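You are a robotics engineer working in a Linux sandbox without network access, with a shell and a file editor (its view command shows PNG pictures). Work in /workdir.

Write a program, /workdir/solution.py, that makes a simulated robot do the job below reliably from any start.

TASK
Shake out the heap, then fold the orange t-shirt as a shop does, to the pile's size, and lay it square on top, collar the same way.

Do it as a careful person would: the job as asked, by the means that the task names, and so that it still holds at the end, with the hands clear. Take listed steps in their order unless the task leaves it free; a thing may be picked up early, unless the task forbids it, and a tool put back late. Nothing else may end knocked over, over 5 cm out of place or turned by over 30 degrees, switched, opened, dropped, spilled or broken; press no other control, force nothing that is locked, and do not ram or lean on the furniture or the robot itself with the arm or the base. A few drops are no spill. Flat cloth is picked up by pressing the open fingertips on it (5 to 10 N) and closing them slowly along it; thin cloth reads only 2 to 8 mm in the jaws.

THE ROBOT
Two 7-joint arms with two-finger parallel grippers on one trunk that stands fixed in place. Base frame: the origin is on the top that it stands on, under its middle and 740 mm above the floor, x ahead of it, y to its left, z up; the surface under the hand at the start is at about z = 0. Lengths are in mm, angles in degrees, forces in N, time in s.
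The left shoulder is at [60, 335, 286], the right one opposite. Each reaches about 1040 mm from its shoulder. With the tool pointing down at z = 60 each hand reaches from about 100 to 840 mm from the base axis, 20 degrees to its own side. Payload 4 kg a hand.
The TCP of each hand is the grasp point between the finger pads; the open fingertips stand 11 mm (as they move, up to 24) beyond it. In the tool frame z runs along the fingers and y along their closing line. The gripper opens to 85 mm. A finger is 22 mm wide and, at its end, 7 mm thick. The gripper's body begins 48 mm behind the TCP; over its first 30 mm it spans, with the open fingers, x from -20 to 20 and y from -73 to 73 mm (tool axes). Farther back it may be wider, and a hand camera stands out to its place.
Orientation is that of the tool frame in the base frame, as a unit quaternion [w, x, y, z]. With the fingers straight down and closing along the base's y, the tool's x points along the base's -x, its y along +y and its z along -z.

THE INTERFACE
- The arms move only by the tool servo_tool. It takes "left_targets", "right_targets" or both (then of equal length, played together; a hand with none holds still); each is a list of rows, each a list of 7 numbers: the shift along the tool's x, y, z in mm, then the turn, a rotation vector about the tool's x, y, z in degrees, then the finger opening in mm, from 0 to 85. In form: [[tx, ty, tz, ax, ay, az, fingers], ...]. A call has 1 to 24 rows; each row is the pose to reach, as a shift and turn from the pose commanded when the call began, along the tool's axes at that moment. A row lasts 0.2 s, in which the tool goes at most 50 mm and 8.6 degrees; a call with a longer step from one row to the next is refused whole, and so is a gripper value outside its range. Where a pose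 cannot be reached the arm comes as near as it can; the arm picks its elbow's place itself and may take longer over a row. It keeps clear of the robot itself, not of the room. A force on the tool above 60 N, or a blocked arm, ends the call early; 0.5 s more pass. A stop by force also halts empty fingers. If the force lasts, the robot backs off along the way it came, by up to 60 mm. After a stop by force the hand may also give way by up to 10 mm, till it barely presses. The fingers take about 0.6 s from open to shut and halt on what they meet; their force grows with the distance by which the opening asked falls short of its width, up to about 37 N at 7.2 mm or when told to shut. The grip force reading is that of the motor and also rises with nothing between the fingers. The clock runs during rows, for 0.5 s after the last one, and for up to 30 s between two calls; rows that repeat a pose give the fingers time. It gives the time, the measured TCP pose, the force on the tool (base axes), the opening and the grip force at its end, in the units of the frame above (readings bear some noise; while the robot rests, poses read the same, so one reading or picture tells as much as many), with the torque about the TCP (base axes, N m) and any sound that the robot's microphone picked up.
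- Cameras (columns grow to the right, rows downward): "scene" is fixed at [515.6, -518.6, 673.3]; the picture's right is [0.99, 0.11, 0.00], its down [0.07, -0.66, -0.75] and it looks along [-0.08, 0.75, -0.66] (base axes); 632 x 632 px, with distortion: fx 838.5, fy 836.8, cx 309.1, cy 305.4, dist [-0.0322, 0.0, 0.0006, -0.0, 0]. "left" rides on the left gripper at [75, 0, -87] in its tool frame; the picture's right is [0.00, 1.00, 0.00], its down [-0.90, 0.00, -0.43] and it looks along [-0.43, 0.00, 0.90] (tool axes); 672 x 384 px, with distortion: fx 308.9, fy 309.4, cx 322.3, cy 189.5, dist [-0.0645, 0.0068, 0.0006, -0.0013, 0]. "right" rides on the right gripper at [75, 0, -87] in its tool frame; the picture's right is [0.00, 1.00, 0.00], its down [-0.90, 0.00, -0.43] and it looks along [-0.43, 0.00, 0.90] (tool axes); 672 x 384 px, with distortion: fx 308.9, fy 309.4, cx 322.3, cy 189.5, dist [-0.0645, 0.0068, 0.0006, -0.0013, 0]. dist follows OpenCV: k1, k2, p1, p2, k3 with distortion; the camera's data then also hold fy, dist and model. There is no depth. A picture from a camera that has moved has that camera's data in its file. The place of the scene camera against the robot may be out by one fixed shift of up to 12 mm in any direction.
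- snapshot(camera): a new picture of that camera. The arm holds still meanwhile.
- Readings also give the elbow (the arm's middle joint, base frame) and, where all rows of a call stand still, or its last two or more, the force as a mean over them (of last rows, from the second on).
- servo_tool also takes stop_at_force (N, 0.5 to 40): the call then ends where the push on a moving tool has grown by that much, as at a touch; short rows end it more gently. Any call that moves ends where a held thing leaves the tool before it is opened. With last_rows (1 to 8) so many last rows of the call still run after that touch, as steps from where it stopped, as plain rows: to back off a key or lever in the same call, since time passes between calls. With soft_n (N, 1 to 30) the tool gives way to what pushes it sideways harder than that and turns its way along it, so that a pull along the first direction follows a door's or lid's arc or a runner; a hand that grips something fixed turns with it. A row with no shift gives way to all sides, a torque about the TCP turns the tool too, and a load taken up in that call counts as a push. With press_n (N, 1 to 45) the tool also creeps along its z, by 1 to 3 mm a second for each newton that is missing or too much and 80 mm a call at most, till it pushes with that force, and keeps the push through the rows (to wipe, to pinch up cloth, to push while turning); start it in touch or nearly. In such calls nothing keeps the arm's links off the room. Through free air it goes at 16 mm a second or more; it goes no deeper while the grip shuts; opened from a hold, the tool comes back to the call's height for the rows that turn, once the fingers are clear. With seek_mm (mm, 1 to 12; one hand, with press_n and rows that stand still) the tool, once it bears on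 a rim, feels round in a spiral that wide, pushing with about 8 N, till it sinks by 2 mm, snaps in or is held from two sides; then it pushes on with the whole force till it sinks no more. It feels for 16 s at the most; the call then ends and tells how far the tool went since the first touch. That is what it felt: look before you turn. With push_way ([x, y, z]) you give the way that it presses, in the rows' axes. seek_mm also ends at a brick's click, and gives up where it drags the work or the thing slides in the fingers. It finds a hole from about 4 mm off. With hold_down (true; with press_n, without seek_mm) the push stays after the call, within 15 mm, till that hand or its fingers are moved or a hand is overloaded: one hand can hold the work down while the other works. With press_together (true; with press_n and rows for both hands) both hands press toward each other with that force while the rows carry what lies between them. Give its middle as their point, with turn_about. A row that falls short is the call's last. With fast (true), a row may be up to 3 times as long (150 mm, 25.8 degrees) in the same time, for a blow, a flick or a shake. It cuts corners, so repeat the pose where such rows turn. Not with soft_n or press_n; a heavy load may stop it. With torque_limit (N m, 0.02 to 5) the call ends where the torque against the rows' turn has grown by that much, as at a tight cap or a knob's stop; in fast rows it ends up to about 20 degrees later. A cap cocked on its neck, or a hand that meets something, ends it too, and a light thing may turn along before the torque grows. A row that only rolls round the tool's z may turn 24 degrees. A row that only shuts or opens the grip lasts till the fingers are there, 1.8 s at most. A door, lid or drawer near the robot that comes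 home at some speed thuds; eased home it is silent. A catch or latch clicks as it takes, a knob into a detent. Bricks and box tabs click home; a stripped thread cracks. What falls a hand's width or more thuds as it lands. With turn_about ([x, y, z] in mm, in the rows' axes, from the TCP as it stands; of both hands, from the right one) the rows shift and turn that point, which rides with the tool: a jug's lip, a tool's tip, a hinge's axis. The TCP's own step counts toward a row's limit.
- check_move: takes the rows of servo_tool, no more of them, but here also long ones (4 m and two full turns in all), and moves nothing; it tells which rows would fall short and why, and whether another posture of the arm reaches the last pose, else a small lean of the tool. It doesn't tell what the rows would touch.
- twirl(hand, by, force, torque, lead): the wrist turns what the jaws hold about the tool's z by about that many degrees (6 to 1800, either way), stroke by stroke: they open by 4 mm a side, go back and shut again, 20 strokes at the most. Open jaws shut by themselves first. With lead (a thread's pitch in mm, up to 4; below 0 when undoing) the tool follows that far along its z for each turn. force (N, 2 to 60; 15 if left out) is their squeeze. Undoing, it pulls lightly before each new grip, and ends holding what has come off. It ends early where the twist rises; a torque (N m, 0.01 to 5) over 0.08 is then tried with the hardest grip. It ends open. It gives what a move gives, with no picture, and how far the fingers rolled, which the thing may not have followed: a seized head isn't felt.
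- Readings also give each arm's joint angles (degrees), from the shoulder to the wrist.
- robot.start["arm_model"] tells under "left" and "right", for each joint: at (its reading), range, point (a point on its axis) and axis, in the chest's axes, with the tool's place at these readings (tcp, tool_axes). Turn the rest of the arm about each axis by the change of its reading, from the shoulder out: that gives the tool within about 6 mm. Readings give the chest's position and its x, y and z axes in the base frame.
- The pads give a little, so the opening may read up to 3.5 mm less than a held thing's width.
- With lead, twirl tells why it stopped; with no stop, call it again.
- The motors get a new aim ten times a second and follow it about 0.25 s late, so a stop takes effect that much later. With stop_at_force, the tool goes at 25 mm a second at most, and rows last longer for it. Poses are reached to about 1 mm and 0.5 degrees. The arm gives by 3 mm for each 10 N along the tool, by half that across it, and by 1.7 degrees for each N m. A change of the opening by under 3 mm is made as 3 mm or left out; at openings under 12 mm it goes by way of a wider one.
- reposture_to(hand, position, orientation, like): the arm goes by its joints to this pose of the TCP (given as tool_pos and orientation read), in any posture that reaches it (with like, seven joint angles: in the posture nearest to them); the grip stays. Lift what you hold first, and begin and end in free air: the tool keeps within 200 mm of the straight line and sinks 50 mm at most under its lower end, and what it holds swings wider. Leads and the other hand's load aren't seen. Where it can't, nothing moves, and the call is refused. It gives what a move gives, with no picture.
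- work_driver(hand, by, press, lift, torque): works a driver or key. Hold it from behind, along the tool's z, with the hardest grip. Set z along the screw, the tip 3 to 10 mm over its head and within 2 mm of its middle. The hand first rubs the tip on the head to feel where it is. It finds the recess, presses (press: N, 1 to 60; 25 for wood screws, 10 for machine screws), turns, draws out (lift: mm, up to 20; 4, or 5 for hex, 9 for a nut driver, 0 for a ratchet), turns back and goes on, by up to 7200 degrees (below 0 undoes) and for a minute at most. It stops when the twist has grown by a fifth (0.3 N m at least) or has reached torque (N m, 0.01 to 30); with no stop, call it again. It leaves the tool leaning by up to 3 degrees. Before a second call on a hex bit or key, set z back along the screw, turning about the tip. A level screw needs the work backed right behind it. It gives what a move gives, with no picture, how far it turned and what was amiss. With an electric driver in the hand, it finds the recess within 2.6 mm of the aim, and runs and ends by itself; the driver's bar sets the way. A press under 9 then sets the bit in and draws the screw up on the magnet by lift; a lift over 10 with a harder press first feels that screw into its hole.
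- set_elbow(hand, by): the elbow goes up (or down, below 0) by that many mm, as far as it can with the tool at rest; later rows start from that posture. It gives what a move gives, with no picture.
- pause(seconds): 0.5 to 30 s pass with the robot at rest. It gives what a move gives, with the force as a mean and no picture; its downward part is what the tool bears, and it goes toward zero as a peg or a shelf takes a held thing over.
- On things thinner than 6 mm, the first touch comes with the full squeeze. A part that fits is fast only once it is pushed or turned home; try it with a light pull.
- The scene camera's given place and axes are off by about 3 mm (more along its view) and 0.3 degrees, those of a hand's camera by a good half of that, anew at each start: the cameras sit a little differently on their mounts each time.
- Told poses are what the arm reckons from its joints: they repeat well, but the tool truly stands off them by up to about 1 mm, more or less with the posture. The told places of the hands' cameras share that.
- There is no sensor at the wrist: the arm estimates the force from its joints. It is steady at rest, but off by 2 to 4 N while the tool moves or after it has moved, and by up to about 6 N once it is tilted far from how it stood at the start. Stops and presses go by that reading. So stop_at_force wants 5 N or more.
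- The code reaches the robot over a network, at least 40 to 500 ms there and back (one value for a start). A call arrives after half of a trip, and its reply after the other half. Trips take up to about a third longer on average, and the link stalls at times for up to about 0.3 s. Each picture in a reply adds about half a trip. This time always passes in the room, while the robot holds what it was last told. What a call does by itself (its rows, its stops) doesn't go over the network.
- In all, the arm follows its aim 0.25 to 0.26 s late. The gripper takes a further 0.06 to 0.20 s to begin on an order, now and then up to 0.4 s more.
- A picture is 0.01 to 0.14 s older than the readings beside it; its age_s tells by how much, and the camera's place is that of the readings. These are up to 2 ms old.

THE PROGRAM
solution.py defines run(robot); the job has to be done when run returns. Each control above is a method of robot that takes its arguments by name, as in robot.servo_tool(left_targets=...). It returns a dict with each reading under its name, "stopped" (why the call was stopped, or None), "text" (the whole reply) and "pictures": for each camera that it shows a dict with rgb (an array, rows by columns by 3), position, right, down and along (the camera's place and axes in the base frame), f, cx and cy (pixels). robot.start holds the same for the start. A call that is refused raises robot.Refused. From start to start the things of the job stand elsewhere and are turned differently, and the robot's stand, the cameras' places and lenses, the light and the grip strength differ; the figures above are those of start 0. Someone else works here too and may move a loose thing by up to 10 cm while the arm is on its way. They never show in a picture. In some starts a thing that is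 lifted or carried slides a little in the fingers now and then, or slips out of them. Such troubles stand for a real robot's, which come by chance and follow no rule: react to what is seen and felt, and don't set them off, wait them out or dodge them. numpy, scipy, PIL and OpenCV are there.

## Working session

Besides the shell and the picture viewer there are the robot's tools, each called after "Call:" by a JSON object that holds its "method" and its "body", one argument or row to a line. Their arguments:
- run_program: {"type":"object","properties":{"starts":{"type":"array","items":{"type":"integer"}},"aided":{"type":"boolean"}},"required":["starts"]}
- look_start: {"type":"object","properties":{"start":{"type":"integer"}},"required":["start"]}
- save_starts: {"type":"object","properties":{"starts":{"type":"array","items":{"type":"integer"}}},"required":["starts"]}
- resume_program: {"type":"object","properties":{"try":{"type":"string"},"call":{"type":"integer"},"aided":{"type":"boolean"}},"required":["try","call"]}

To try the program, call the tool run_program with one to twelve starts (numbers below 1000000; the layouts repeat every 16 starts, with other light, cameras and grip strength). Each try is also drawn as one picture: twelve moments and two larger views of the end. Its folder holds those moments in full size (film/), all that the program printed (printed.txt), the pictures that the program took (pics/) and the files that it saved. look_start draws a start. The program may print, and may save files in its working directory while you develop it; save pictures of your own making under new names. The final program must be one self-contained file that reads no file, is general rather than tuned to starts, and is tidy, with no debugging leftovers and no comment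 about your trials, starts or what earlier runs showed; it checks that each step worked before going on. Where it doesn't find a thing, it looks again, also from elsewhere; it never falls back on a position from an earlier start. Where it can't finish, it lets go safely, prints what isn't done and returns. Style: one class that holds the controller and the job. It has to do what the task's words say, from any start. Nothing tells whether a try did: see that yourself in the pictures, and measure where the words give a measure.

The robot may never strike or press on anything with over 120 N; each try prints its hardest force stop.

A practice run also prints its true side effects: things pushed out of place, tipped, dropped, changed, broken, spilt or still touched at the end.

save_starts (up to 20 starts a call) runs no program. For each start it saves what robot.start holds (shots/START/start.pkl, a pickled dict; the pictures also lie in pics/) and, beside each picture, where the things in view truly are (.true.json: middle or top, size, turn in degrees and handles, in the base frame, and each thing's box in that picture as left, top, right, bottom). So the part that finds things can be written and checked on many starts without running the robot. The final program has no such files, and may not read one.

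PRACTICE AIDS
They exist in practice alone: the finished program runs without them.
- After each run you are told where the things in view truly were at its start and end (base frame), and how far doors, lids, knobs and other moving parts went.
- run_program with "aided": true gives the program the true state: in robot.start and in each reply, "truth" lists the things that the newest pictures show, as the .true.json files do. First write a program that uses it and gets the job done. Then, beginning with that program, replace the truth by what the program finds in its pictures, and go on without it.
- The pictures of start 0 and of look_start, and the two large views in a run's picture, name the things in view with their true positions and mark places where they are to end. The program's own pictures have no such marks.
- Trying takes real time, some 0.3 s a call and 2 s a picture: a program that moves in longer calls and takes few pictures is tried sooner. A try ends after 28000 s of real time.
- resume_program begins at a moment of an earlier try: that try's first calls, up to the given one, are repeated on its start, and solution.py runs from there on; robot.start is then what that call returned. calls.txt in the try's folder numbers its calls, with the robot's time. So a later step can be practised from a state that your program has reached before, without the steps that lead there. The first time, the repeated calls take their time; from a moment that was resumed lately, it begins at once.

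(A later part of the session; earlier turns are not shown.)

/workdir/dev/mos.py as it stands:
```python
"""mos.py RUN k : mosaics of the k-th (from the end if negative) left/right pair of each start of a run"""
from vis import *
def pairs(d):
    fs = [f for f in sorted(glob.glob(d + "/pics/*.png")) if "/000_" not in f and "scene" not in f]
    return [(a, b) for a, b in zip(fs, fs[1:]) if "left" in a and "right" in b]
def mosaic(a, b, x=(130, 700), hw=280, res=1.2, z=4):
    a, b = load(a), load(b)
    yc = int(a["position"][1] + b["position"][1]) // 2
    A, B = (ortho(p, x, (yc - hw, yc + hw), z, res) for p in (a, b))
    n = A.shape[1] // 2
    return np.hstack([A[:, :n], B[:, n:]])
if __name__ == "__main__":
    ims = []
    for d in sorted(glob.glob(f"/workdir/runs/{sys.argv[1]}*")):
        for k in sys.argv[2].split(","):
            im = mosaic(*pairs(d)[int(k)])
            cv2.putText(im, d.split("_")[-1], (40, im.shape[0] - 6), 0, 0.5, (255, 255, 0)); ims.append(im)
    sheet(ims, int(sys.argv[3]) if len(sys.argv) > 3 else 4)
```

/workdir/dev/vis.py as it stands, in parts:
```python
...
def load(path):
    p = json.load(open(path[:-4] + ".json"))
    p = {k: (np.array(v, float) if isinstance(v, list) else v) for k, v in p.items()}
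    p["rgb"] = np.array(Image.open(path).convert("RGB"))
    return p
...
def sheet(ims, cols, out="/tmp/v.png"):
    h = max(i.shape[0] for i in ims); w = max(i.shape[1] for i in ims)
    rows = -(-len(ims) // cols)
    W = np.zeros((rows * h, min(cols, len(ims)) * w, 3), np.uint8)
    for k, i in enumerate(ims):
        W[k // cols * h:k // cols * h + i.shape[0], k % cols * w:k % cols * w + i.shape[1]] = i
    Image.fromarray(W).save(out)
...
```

View /tmp/v0.png

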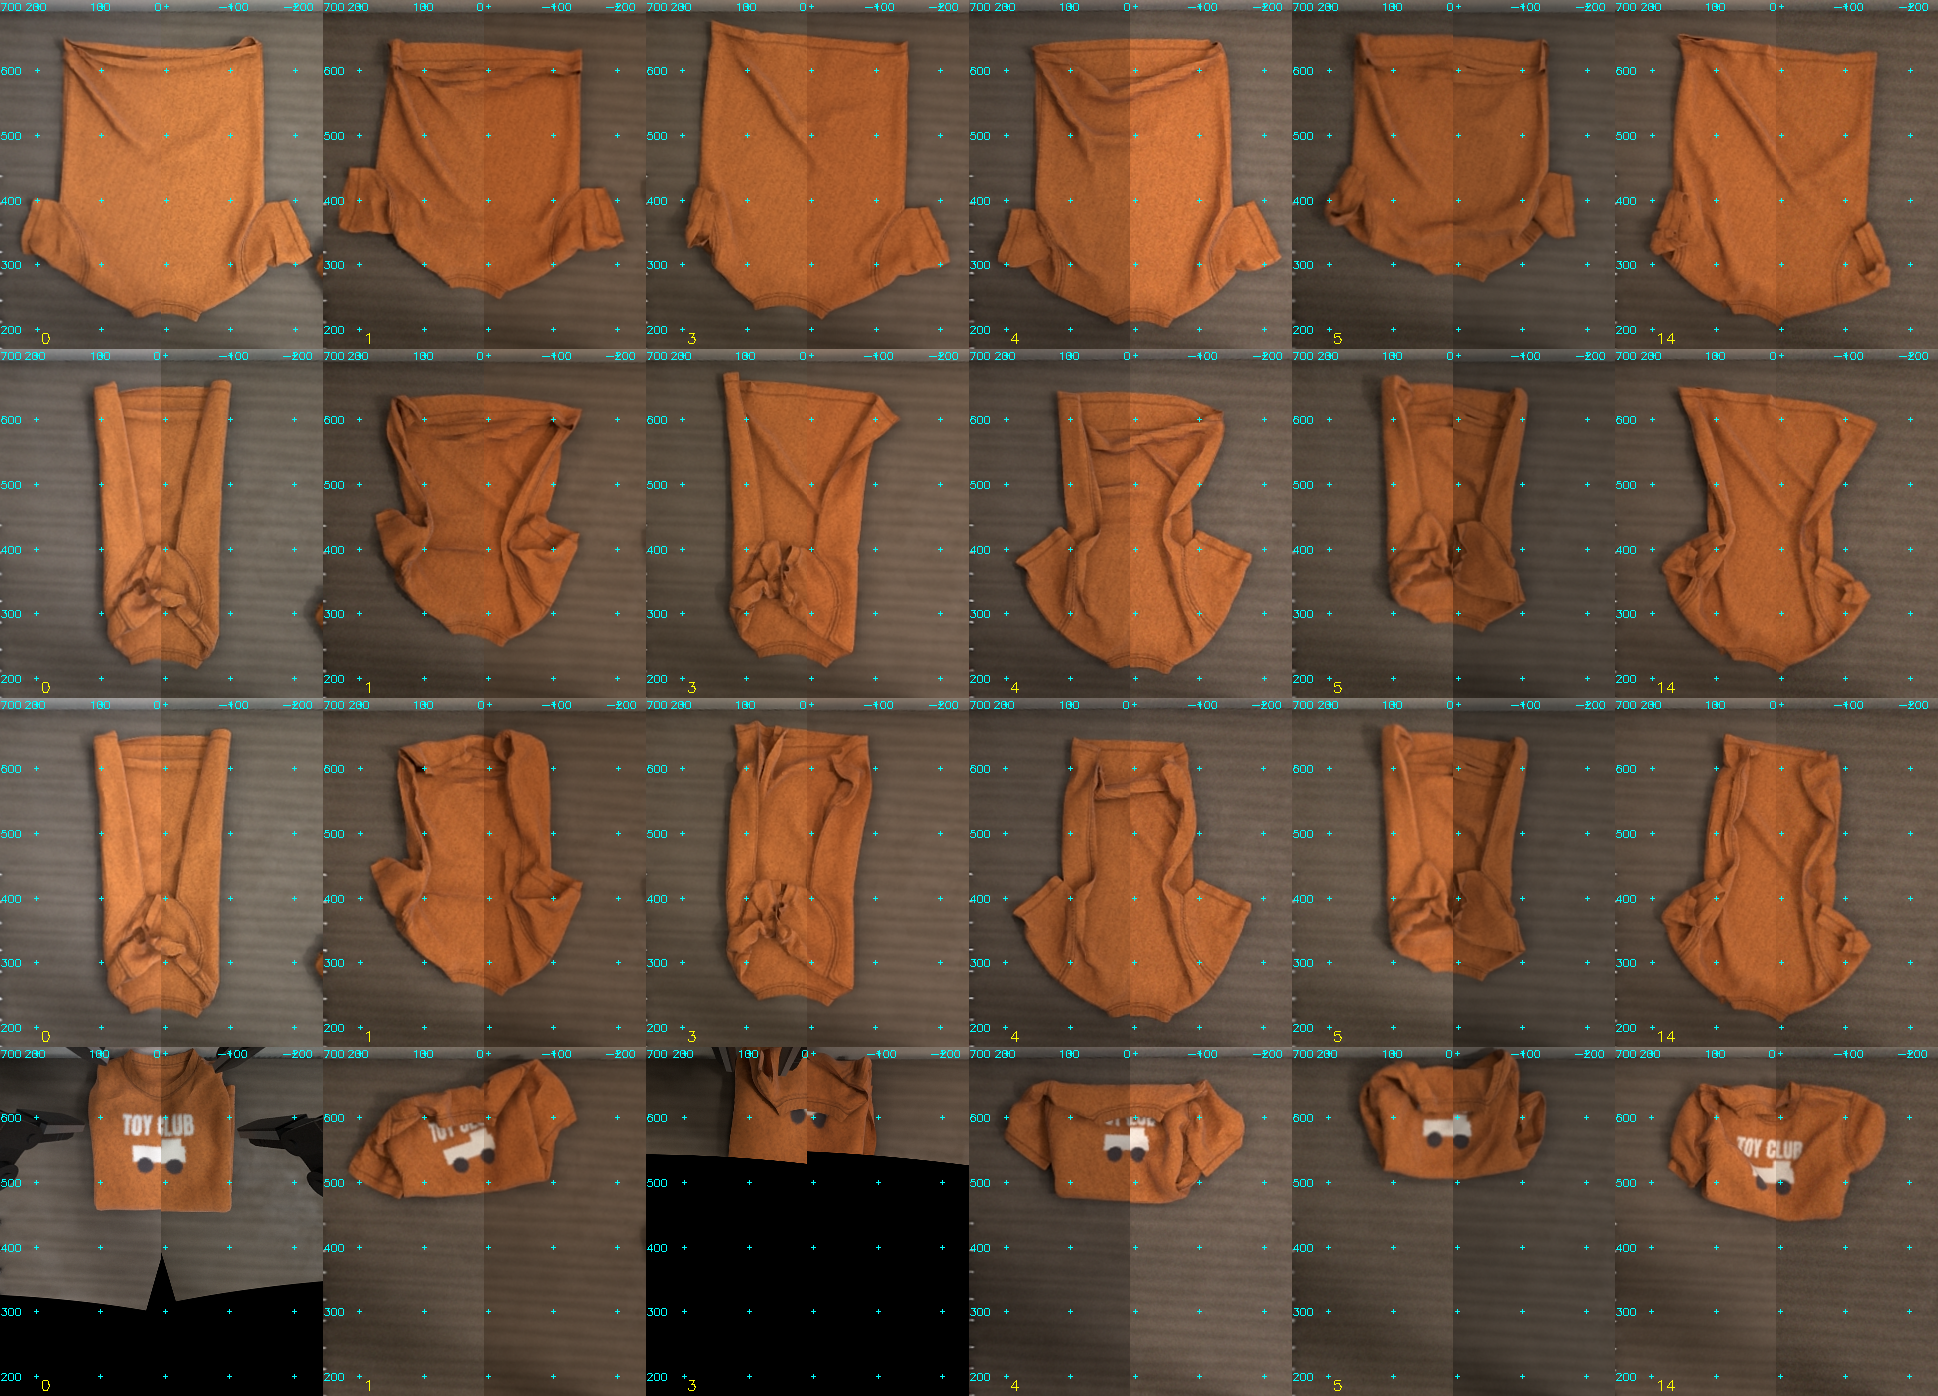

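```bash
cd /workdir/dev && sed -E 's/J\[[^]]*\]//g' ../runs/008_start0/log.txt | grep -v truth | cut -c1-170; python3 - <<'EOF'
from mos import *
ims=[]
for s in (0,6):
    fs=sorted(glob.glob(f'/workdir/runs/008_start{s}/pics/*.png'))[-3:]
    ims+=[cv2.resize(load(f)['rgb'],None,fx=384/load(f)['rgb'].shape[0],fy=384/load(f)['rgb'].shape[0]) for f in fs]
sheet(ims,3)
EOF
```

```text
[23s t=3.1] down L [547, 48, 28] F[-1.7, -1.0, 3.1] w36.0 g0.1  R [614, -131, 28] F[-0.6, -0.1, 4.0] w36.0 g0.3  
[93s t=5.8] shut L [548, 47, 29] F[-1.9, -1.4, 3.9] w5.3 g34.7 R [614, -131, 28] F[1.3, 0.1, 3.6] w3.1 g31.1 
[204s t=9.9] up L [392, 163, 425] F[-2.9, -0.9, -2.0] w4.7 g34.1 R [392, -187, 424] F[-0.6, 1.3, 0.1] w3.1 g30.3 
[251s t=12.1] shaken L [392, 167, 405] F[-0.3, -1.5, -1.6] w4.7 g34.6 R [392, -192, 405] F[-0.4, 1.4, 0.6] w3.1 g29.8 
[334s t=17.0] laid L [571, 172, 51] F[-3.4, -3.2, -2.5] w4.7 g34.5 R [571, -198, 50] F[-0.2, 0.0, 0.2] w3.1 g30.3 
[366s t=22.6] look first L [379, 160, 461] F[-2.2, -3.3, -2.0] w85.2 g0.0  R [380, -144, 461] F[0.1, 0.3, 0.6] w82.8 g0.1  
[382s t=27.6] down L [312, 132, 26] F[-3.3, -2.6, -0.4] w29.4 g0.7  R [326, -146, 26] F[-0.4, 0.1, 3.6] w30.1 g0.1  
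[472s t=34.6] shut L [313, 132, 26] F[-3.1, -4.1, 2.0] w2.5 g36.3 R [326, -146, 26] F[2.0, 0.0, 3.3] w2.8 g36.5 
[521s t=38.1] up L [330, 144, 494] F[-2.7, -1.0, -1.8] w2.5 g37.0 R [330, -129, 495] F[-0.3, 0.3, -1.3] w2.8 g36.8 
[539s t=40.1] shaken L [330, 144, 520] F[-2.6, -1.1, -2.7] w2.5 g36.5 R [330, -128, 519] F[0.6, 0.1, -0.5] w2.8 g36.7 
[599s t=46.1] laid L [621, 144, 48] F[-1.5, -1.1, -1.9] w2.5 g37.0 R [621, -128, 48] F[-1.5, 0.2, -0.1] w2.8 g36.4 
[621s t=51.1] look flat L [412, 160, 460] F[-3.6, -2.6, -2.7] w85.2 g0.2  R [411, -144, 460] F[0.7, 0.3, 0.8] w84.9 g0.0  
body [639.   5.] -0.6 309 422
[639s t=58.0] down L [353, 214, 27] F[-1.6, -1.9, 2.4] w29.4 g0.5  R [345, -206, 26] F[-0.2, -0.2, 2.9] w30.4 g0.1  
[778s t=69.1] shut L [354, 213, 27] F[-2.5, -2.9, 3.2] w2.5 g37.2 R [346, -206, 26] F[0.8, 1.2, 4.6] w3.1 g11.3 
[837s t=74.8] flap left L [353, 198, 134] F[-3.5, -1.6, -2.4] w29.1 g0.1  R [346, -206, 26] F[0.8, 1.0, 4.5] w3.1 g11.5  
[885s t=81.9] flap right L [353, 198, 134] F[-3.8, -1.4, -2.3] w29.1 g0.0  R [346, -182, 134] F[-0.4, 1.5, -0.4] w29.1 g0.1  
[887s t=84.3] look sleeves L [411, 160, 462] F[-2.6, -1.6, -2.1] w85.2 g0.0  R [411, -144, 462] F[0.5, 0.4, -0.3] w85.2 g0.1  
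[896s t=91.9] look strip L [411, 159, 461] F[-3.0, -1.7, 0.7] w85.2 g0.1  R [412, -144, 460] F[0.3, 0.5, 0.6] w85.2 g0.0  
strip [649.   9.] 0.1 183 429
[912s t=97.5] down L [253, 76, 28] F[-2.1, -1.0, 6.6] w36.9 g0.5  R [247, -65, 28] F[-0.2, -1.2, 7.2] w36.0 g0.0  
[979s t=104.1] shut L [255, 76, 30] F[-1.1, -2.5, 4.7] w4.7 g8.9 R [248, -65, 29] F[0.7, 1.5, 5.8] w2.8 g30.9 
[1011s t=108.3] STOP L [628, 77, 128] F[-1.5, -0.2, -1.6] w3.1 g3.5  R [631, -65, 132] F[0.8, 1.1, -0.6] w2.5 g30.8  stopped in row 17 (right hand): the arm was blocked (
[1011s t=108.3] half L [628, 77, 128] F[-1.5, -0.2, -1.6] w3.1 g3.5  R [631, -65, 132] F[0.8, 1.1, -0.6] w2.5 g30.8  stopped in row 17 (right hand): the arm was blocked (
[1022s t=110.2] STOP L [630, 76, 157] F[-2.9, -2.6, 1.8] w30.4 g0.0  R [627, -66, 151] F[0.1, 0.3, -0.1] w30.4 g0.0  stopped in row 3 (right hand): the force on the tool 
[1025s t=111.4] STOP L [628, 78, 158] F[-5.2, -1.8, -1.4] w44.3 g0.1  R [621, -68, 151] F[0.0, 1.0, 0.6] w43.7 g0.1  stopped in row 2 (right hand): the arm was blocked (f
[1025s t=111.4] look packet L [628, 78, 158] F[-5.2, -1.8, -1.4] w44.3 g0.1  R [621, -68, 151] F[0.0, 1.0, 0.6] w43.7 g0.1  stopped in row 2 (right hand): the arm was blo
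packet [695.   8.] 1.4 211 235
[1040s t=117.5] down L [491, 90, 29] F[-2.6, -2.6, 7.6] w47.1 g1.7  R [498, -82, 29] F[-0.3, 0.0, 5.8] w46.8 g1.3  
[1104s t=123.9] shut L [492, 88, 32] F[-2.4, -6.6, 4.2] w5.6 g37.0 R [497, -78, 32] F[0.7, 5.4, 5.0] w7.1 g9.6 
[1123s t=126.4] hang L [546, 89, 271] F[-2.6, -4.8, -2.7] w5.3 g36.4  R [549, -78, 273] F[0.4, 4.2, 0.1] w6.8 g7.3  
[1190s t=134.5] STOP L [238, -279, 174] F[-0.4, -5.3, -1.5] w5.3 g36.5  R [325, -423, 165] F[-1.7, 5.2, 0.7] w6.8 g7.8   left hand out of reach, approached as far as the 
[1190s t=134.5] placed L [238, -279, 174] F[-0.4, -5.3, -1.5] w5.3 g36.5  R [325, -423, 165] F[-1.7, 5.2, 0.7] w6.8 g7.8   left hand out of reach, approached as far as th
[1206s t=139.2] end L [399, 103, 312] F[-3.8, -3.5, -0.6] w85.2 g0.0  R [338, -360, 392] F[0.4, 0.2, 1.1] w85.2 g0.1  
```

View /tmp/v.png

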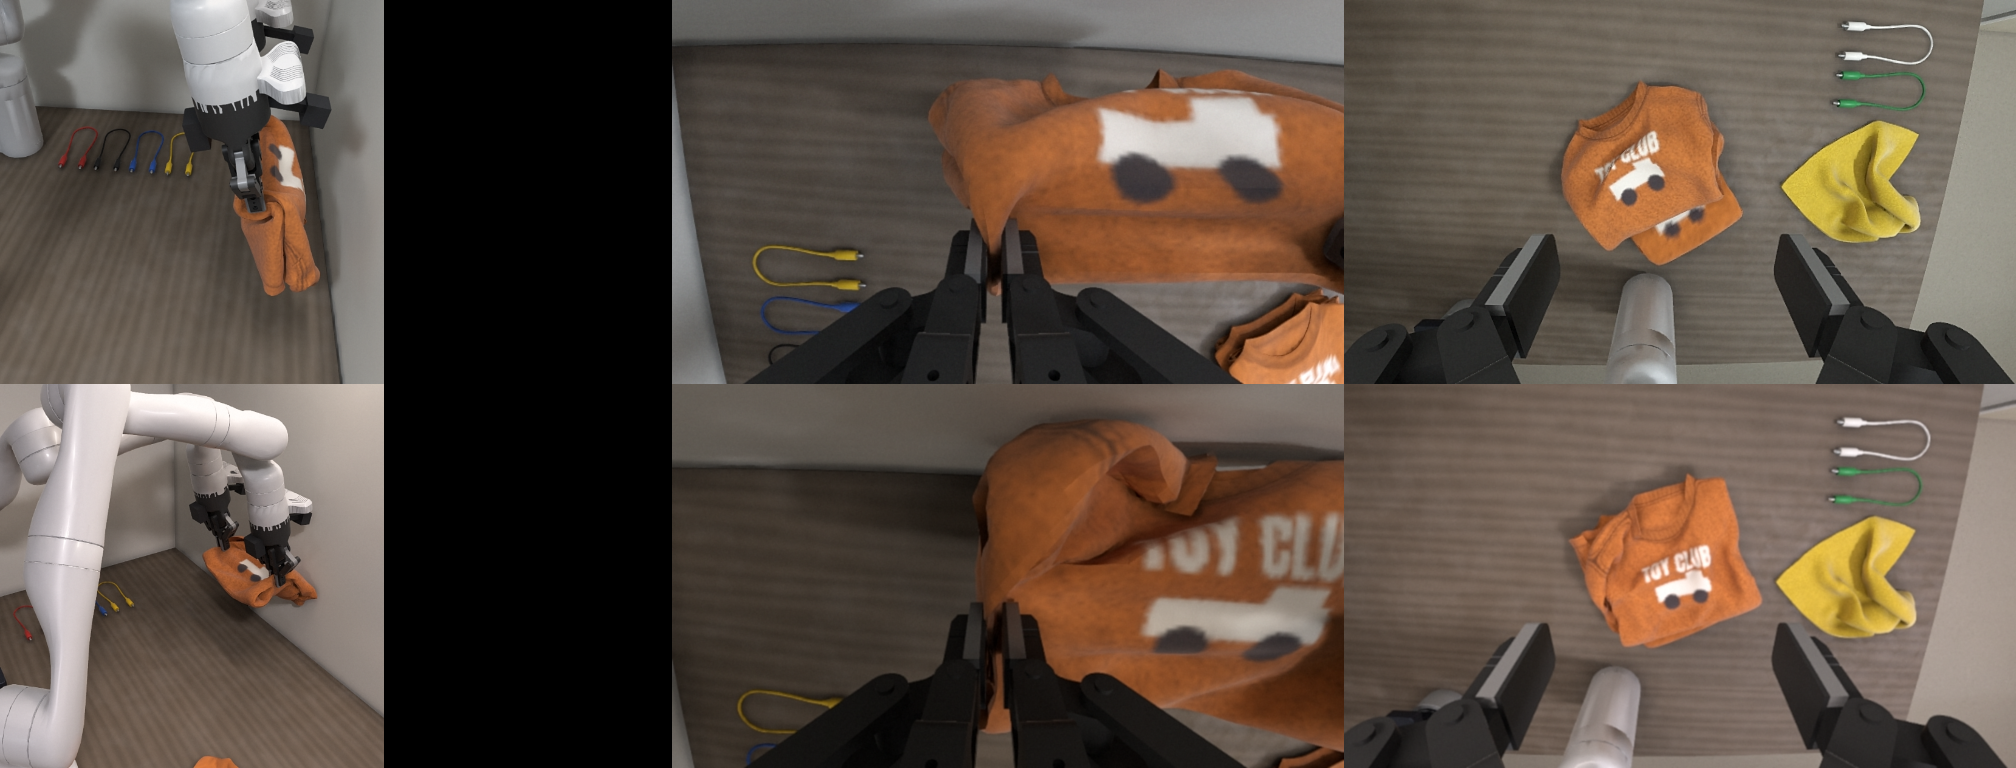

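```bash
cd /workdir; ls; ls dev runs; cat dev/base.py; cat dev/see.py
```

```text
dev
pics
runs
shots
solution.py
start0
dev:
base.py
e1.py
e2.py
e3.py
e4.py
e5.py
e6.py
kin.py
mk.sh
mos.py
see.py
stops.sh
vis.py

runs:
002_start1
003_start0
004_start0
005_start0
005_start1
005_start2
005_start3
006_start7
007_start0
007_start1
007_start14
007_start15
007_start2
007_start3
007_start4
007_start5
008_start0
008_start1
008_start11
008_start12
008_start14
008_start15
008_start17
008_start2
008_start3
008_start4
008_start5
008_start6
import time, pickle, os
import numpy as np, cv2
from scipy.spatial.transform import Rotation as Rot

HANDS = ("left", "right")
SIDE = {"left": 1, "right": -1}
DOWN = Rot.from_quat([0, 1, 0, 0])
_log = open("log.txt", "w")
def say(*a): print(*a, file=_log, flush=True)
def startno(): return int(os.getcwd().split("start")[-1].split("_")[0])
def things(r, name): return [o for o in r["truth"] if o["name"] == name]
def tip(w): return np.sqrt(57.15 ** 2 - (w / 2 - 4.9) ** 2) - 32.04

# pose vector: fingertip x y z, yaw, lean toward +x, lean toward +y, opening
def P(x, y, z, yaw, lx=0, ly=0, w=0): return np.array([x, y, z, yaw, lx, ly, w], float)
def rot_of(p): return Rot.from_rotvec([p[5], -p[4], 0], degrees=True) * Rot.from_euler("z", p[3], degrees=True) * DOWN
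def tcp_of(p): return p[:3] - rot_of(p).apply([0, 0, tip(p[6])])
def mod(p, **k):
    p = p.copy()
    for n, v in k.items():
        d = n.startswith("d")
        i = ["x", "y", "z", "yaw", "lx", "ly", "w"].index(n[1:] if d else n)
        p[i] = p[i] * d + v
    return p

class Base:
    def __init__(s, robot):
        s.r = robot; s.last = robot.start; s.p = {}; s.t0 = time.time(); s.truth = None
        if "left_tool_pos" not in s.last: s.last = robot.pause(seconds=0.5)
        for h in HANDS:
            w = s.last[h + "_width"]
            s.sync(h, 0.0 if w < 15 else min(85.0, w))
    def sync(s, h, w):
        q = s.last[h + "_orientation"]
        r = Rot.from_quat([*q[1:], q[0]])
        z = r.apply([0, 0, 1.])
        lean = z[:2] / max(np.hypot(*z[:2]), 1e-9) * np.degrees(np.arccos(np.clip(-z[2], -1, 1)))
        yaw = (Rot.from_rotvec([lean[1], -lean[0], 0], degrees=True).inv() * r * DOWN.inv()).as_rotvec(degrees=True)[2]
        guess = SIDE[h] * (130 - s.last[h + "_joint angles"][6])
        yaw += 360 * round((guess - yaw) / 360)
        s.p[h] = np.array([*(s.last[h + "_tool_pos"] + z * tip(w)), yaw, *lean, w])
    def log(s, tag="", j=False):
        l = s.last
        say(f"[{time.time()-s.t0:.0f}s t={l['clock']}] {tag}", *[f"{h[0].upper()} {np.round(l[h+'_tool_pos']).astype(int).tolist()} F{l[h+'_ft_force']} w{l[h+'_width']} g{l[h+'_grasp_force']}" + (f" J{np.round(l[h+'_joint angles']).astype(int).tolist()}" if j else "") for h in HANDS], l["stopped"] or "", *[f"{k}: {v}" for k, v in l.items() if "reach" in k or "sound" in k])
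    def play(s, paths, **kw):
        n = max(len(p) for p in paths.values())
        for i in range(0, n, 24):
            args, ends = {}, {}
            for h, p in paths.items():
                p = list(p) + [p[-1]] * (n - len(p))
                inv = rot_of(s.p[h]).inv(); o = tcp_of(s.p[h])
                args[h + "_targets"] = [[*map(float, inv.apply(tcp_of(q) - o)), *map(float, (inv * rot_of(q)).as_rotvec(degrees=True)), float(np.clip(q[6], 0, 85))] for q in p[i:i + 24]]
                ends[h] = p[min(i + 24, n) - 1]
            s.last = s.r.servo_tool(**args, **kw)
            bad = s.last["stopped"] or any("out of reach" in k for k in s.last)
            for h, q in ends.items():
                s.p[h] = q.copy()
                if bad or "press_n" in kw: s.sync(h, q[6])
            if bad:
                s.log("STOP", True)
                return False
        return True
    def path(s, pts, step=45.0, turn=8.2, rows=1, start=None):
        cur = dict(start or s.p); hands = [h for h in HANDS if any(h in g for g in pts)]
        out = {h: [] for h in hands}
        for g in pts:
            n = g.get("rows", rows)
            for h in hands:
                a, b = cur[h], g.get(h, cur[h])
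                n = max(n, int(np.ceil(np.linalg.norm(tcp_of(b) - tcp_of(a)) / g.get("step", step))), int(np.ceil(np.linalg.norm((b - a)[3:6]) / turn)))
            for h in hands:
                a, b = cur[h], g.get(h, cur[h])
                out[h] += [a + (b - a) * t / n for t in range(1, n + 1)]
                cur[h] = b
        return out
    def via(s, *pts, step=45.0, turn=8.0, rows=1, **kw):
        if kw.get("fast"): turn = 20
        return s.play(s.path(pts, step, turn, rows), **kw)
    def rel(s, hands=HANDS, **k): return {h: mod(s.p[h], **k) for h in hands}
    def snap(s, *cams):
        for cam in cams:
            r = s.r.snapshot(camera=cam)
            t = [o for o in (r.get("truth") or []) if o.get("name") == "orange t-shirt"]
            if t: s.truth = t[0]
        if s.truth: say("  truth", {k: np.round(v).astype(int).tolist() if k != "lies_open" else v for k, v in s.truth.items() if k not in ("name", "box")})
        return r["pictures"][cam]
    def pinch(s, G, hover=80, force=7, steps=(0.66, 0.33), z0=2.5):
        s.via({h: mod(p, dz=hover) for h, p in G.items()}, *[{h: mod(p, dz=z0 + d) for h, p in G.items()} for d in (14, 6, 2, 0)]); s.log("down", True)
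        paths = {}
        for h, p in G.items():
            dz = -np.clip((force - s.last[h + "_ft_force"][2]) * 0.3, -5, 3)
            q = mod(s.p[h], dz=dz)
            paths[h] = [q] + [mod(q, w=max(12.5, p[6] * k)) for k in steps] + [mod(q, w=0)]
        s.play(paths); s.log("shut")
from scipy import ndimage as ndi
RES = 2.0
GX, GY = np.meshgrid(np.arange(40, 860, RES), np.arange(-700, 700, RES), indexing="ij")
def project(p, Q):
    d = np.asarray(Q, float) - p["position"]
    z = d @ p["along"]; zz = np.maximum(z, 1e-3)
    x, y = d @ p["right"] / zz, d @ p["down"] / zz
    k1, k2, p1, p2, k3 = p["dist"]
    r2 = np.minimum(x * x + y * y, 3)
    s = 1 + k1 * r2 + k2 * r2 ** 2 + k3 * r2 ** 3
    u = p["f"] * (x * s + 2 * p1 * x * y + p2 * (r2 + 2 * x * x)) + p["cx"]
    v = p["fy"] * (y * s + p1 * (r2 + 2 * y * y) + 2 * p2 * x * y) + p["cy"]
    ok = (z > 1) & (r2 < 3) & (u > 1) & (u < 670) & (v > 1) & (v < 370) & ((y < 0.125) | (np.abs(x) < 0.32))
    return u.astype(np.float32), v.astype(np.float32), ok
def orange(p):
    l = np.log(cv2.GaussianBlur(p["rgb"].astype(np.float32), (0, 0), 0.7) + 4)
    a, b = l[..., 0] - l[..., 1], l[..., 1] - l[..., 2]
    t = (a + b < 0.7); t[220:] = False
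    a, b = a - np.median(a[t]), b - np.median(b[t])
    return np.clip(np.minimum(np.minimum(a * 2.6, b * 3), a + b) - 0.52, -0.3, 0.3)
def shirt_mask(pics, z, near):
    num = den = 0
    for p in pics:
        Q = np.stack([GX, GY, np.full_like(GX, z)], -1)
        u, v, ok = project(p, Q)
        w = ok * np.exp(-np.hypot(GX - p["position"][0], GY - p["position"][1]) / 60)
        num = num + w * cv2.remap(orange(p), u, v, cv2.INTER_LINEAR); den = den + w
    m = ndi.binary_opening(ndi.binary_fill_holes(num > 0), iterations=2)
    core, n = ndi.label(ndi.distance_transform_edt(m) * RES > 45)
    _, ix = ndi.distance_transform_edt(core == 0, return_indices=True)
    lab = core[ix[0], ix[1]] * m
    k = min(range(1, n + 1), key=lambda k: np.hypot(GX[lab == k].mean() - near[0], GY[lab == k].mean() - near[1]))
    return np.c_[GX[lab == k], GY[lab == k]]
def axes(a): a = np.radians(a); return np.array([[np.cos(a), np.sin(a)], [-np.sin(a), np.cos(a)]])
def body(pts, lo=30, hi=200):
    """frame at the far end's middle: returns origin, angle, width"""
    a = 0
    for it in range(3):
        q = pts @ axes(a).T
        end = np.percentile(q[:, 0], 98.5) + 5
        s = np.arange(end - hi, end - lo, 6)
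        e = np.array([[f(q[np.abs(q[:, 0] - t) < 3, 1]) for f in (np.max, np.min)] for t in s])
        k, c = np.polyfit(s - end, e.mean(1), 1)
        o = np.array([end, c]) @ axes(a); a += np.degrees(np.arctan(k))
    return o, a, np.median(e[:, 0] - e[:, 1]) + 1
```

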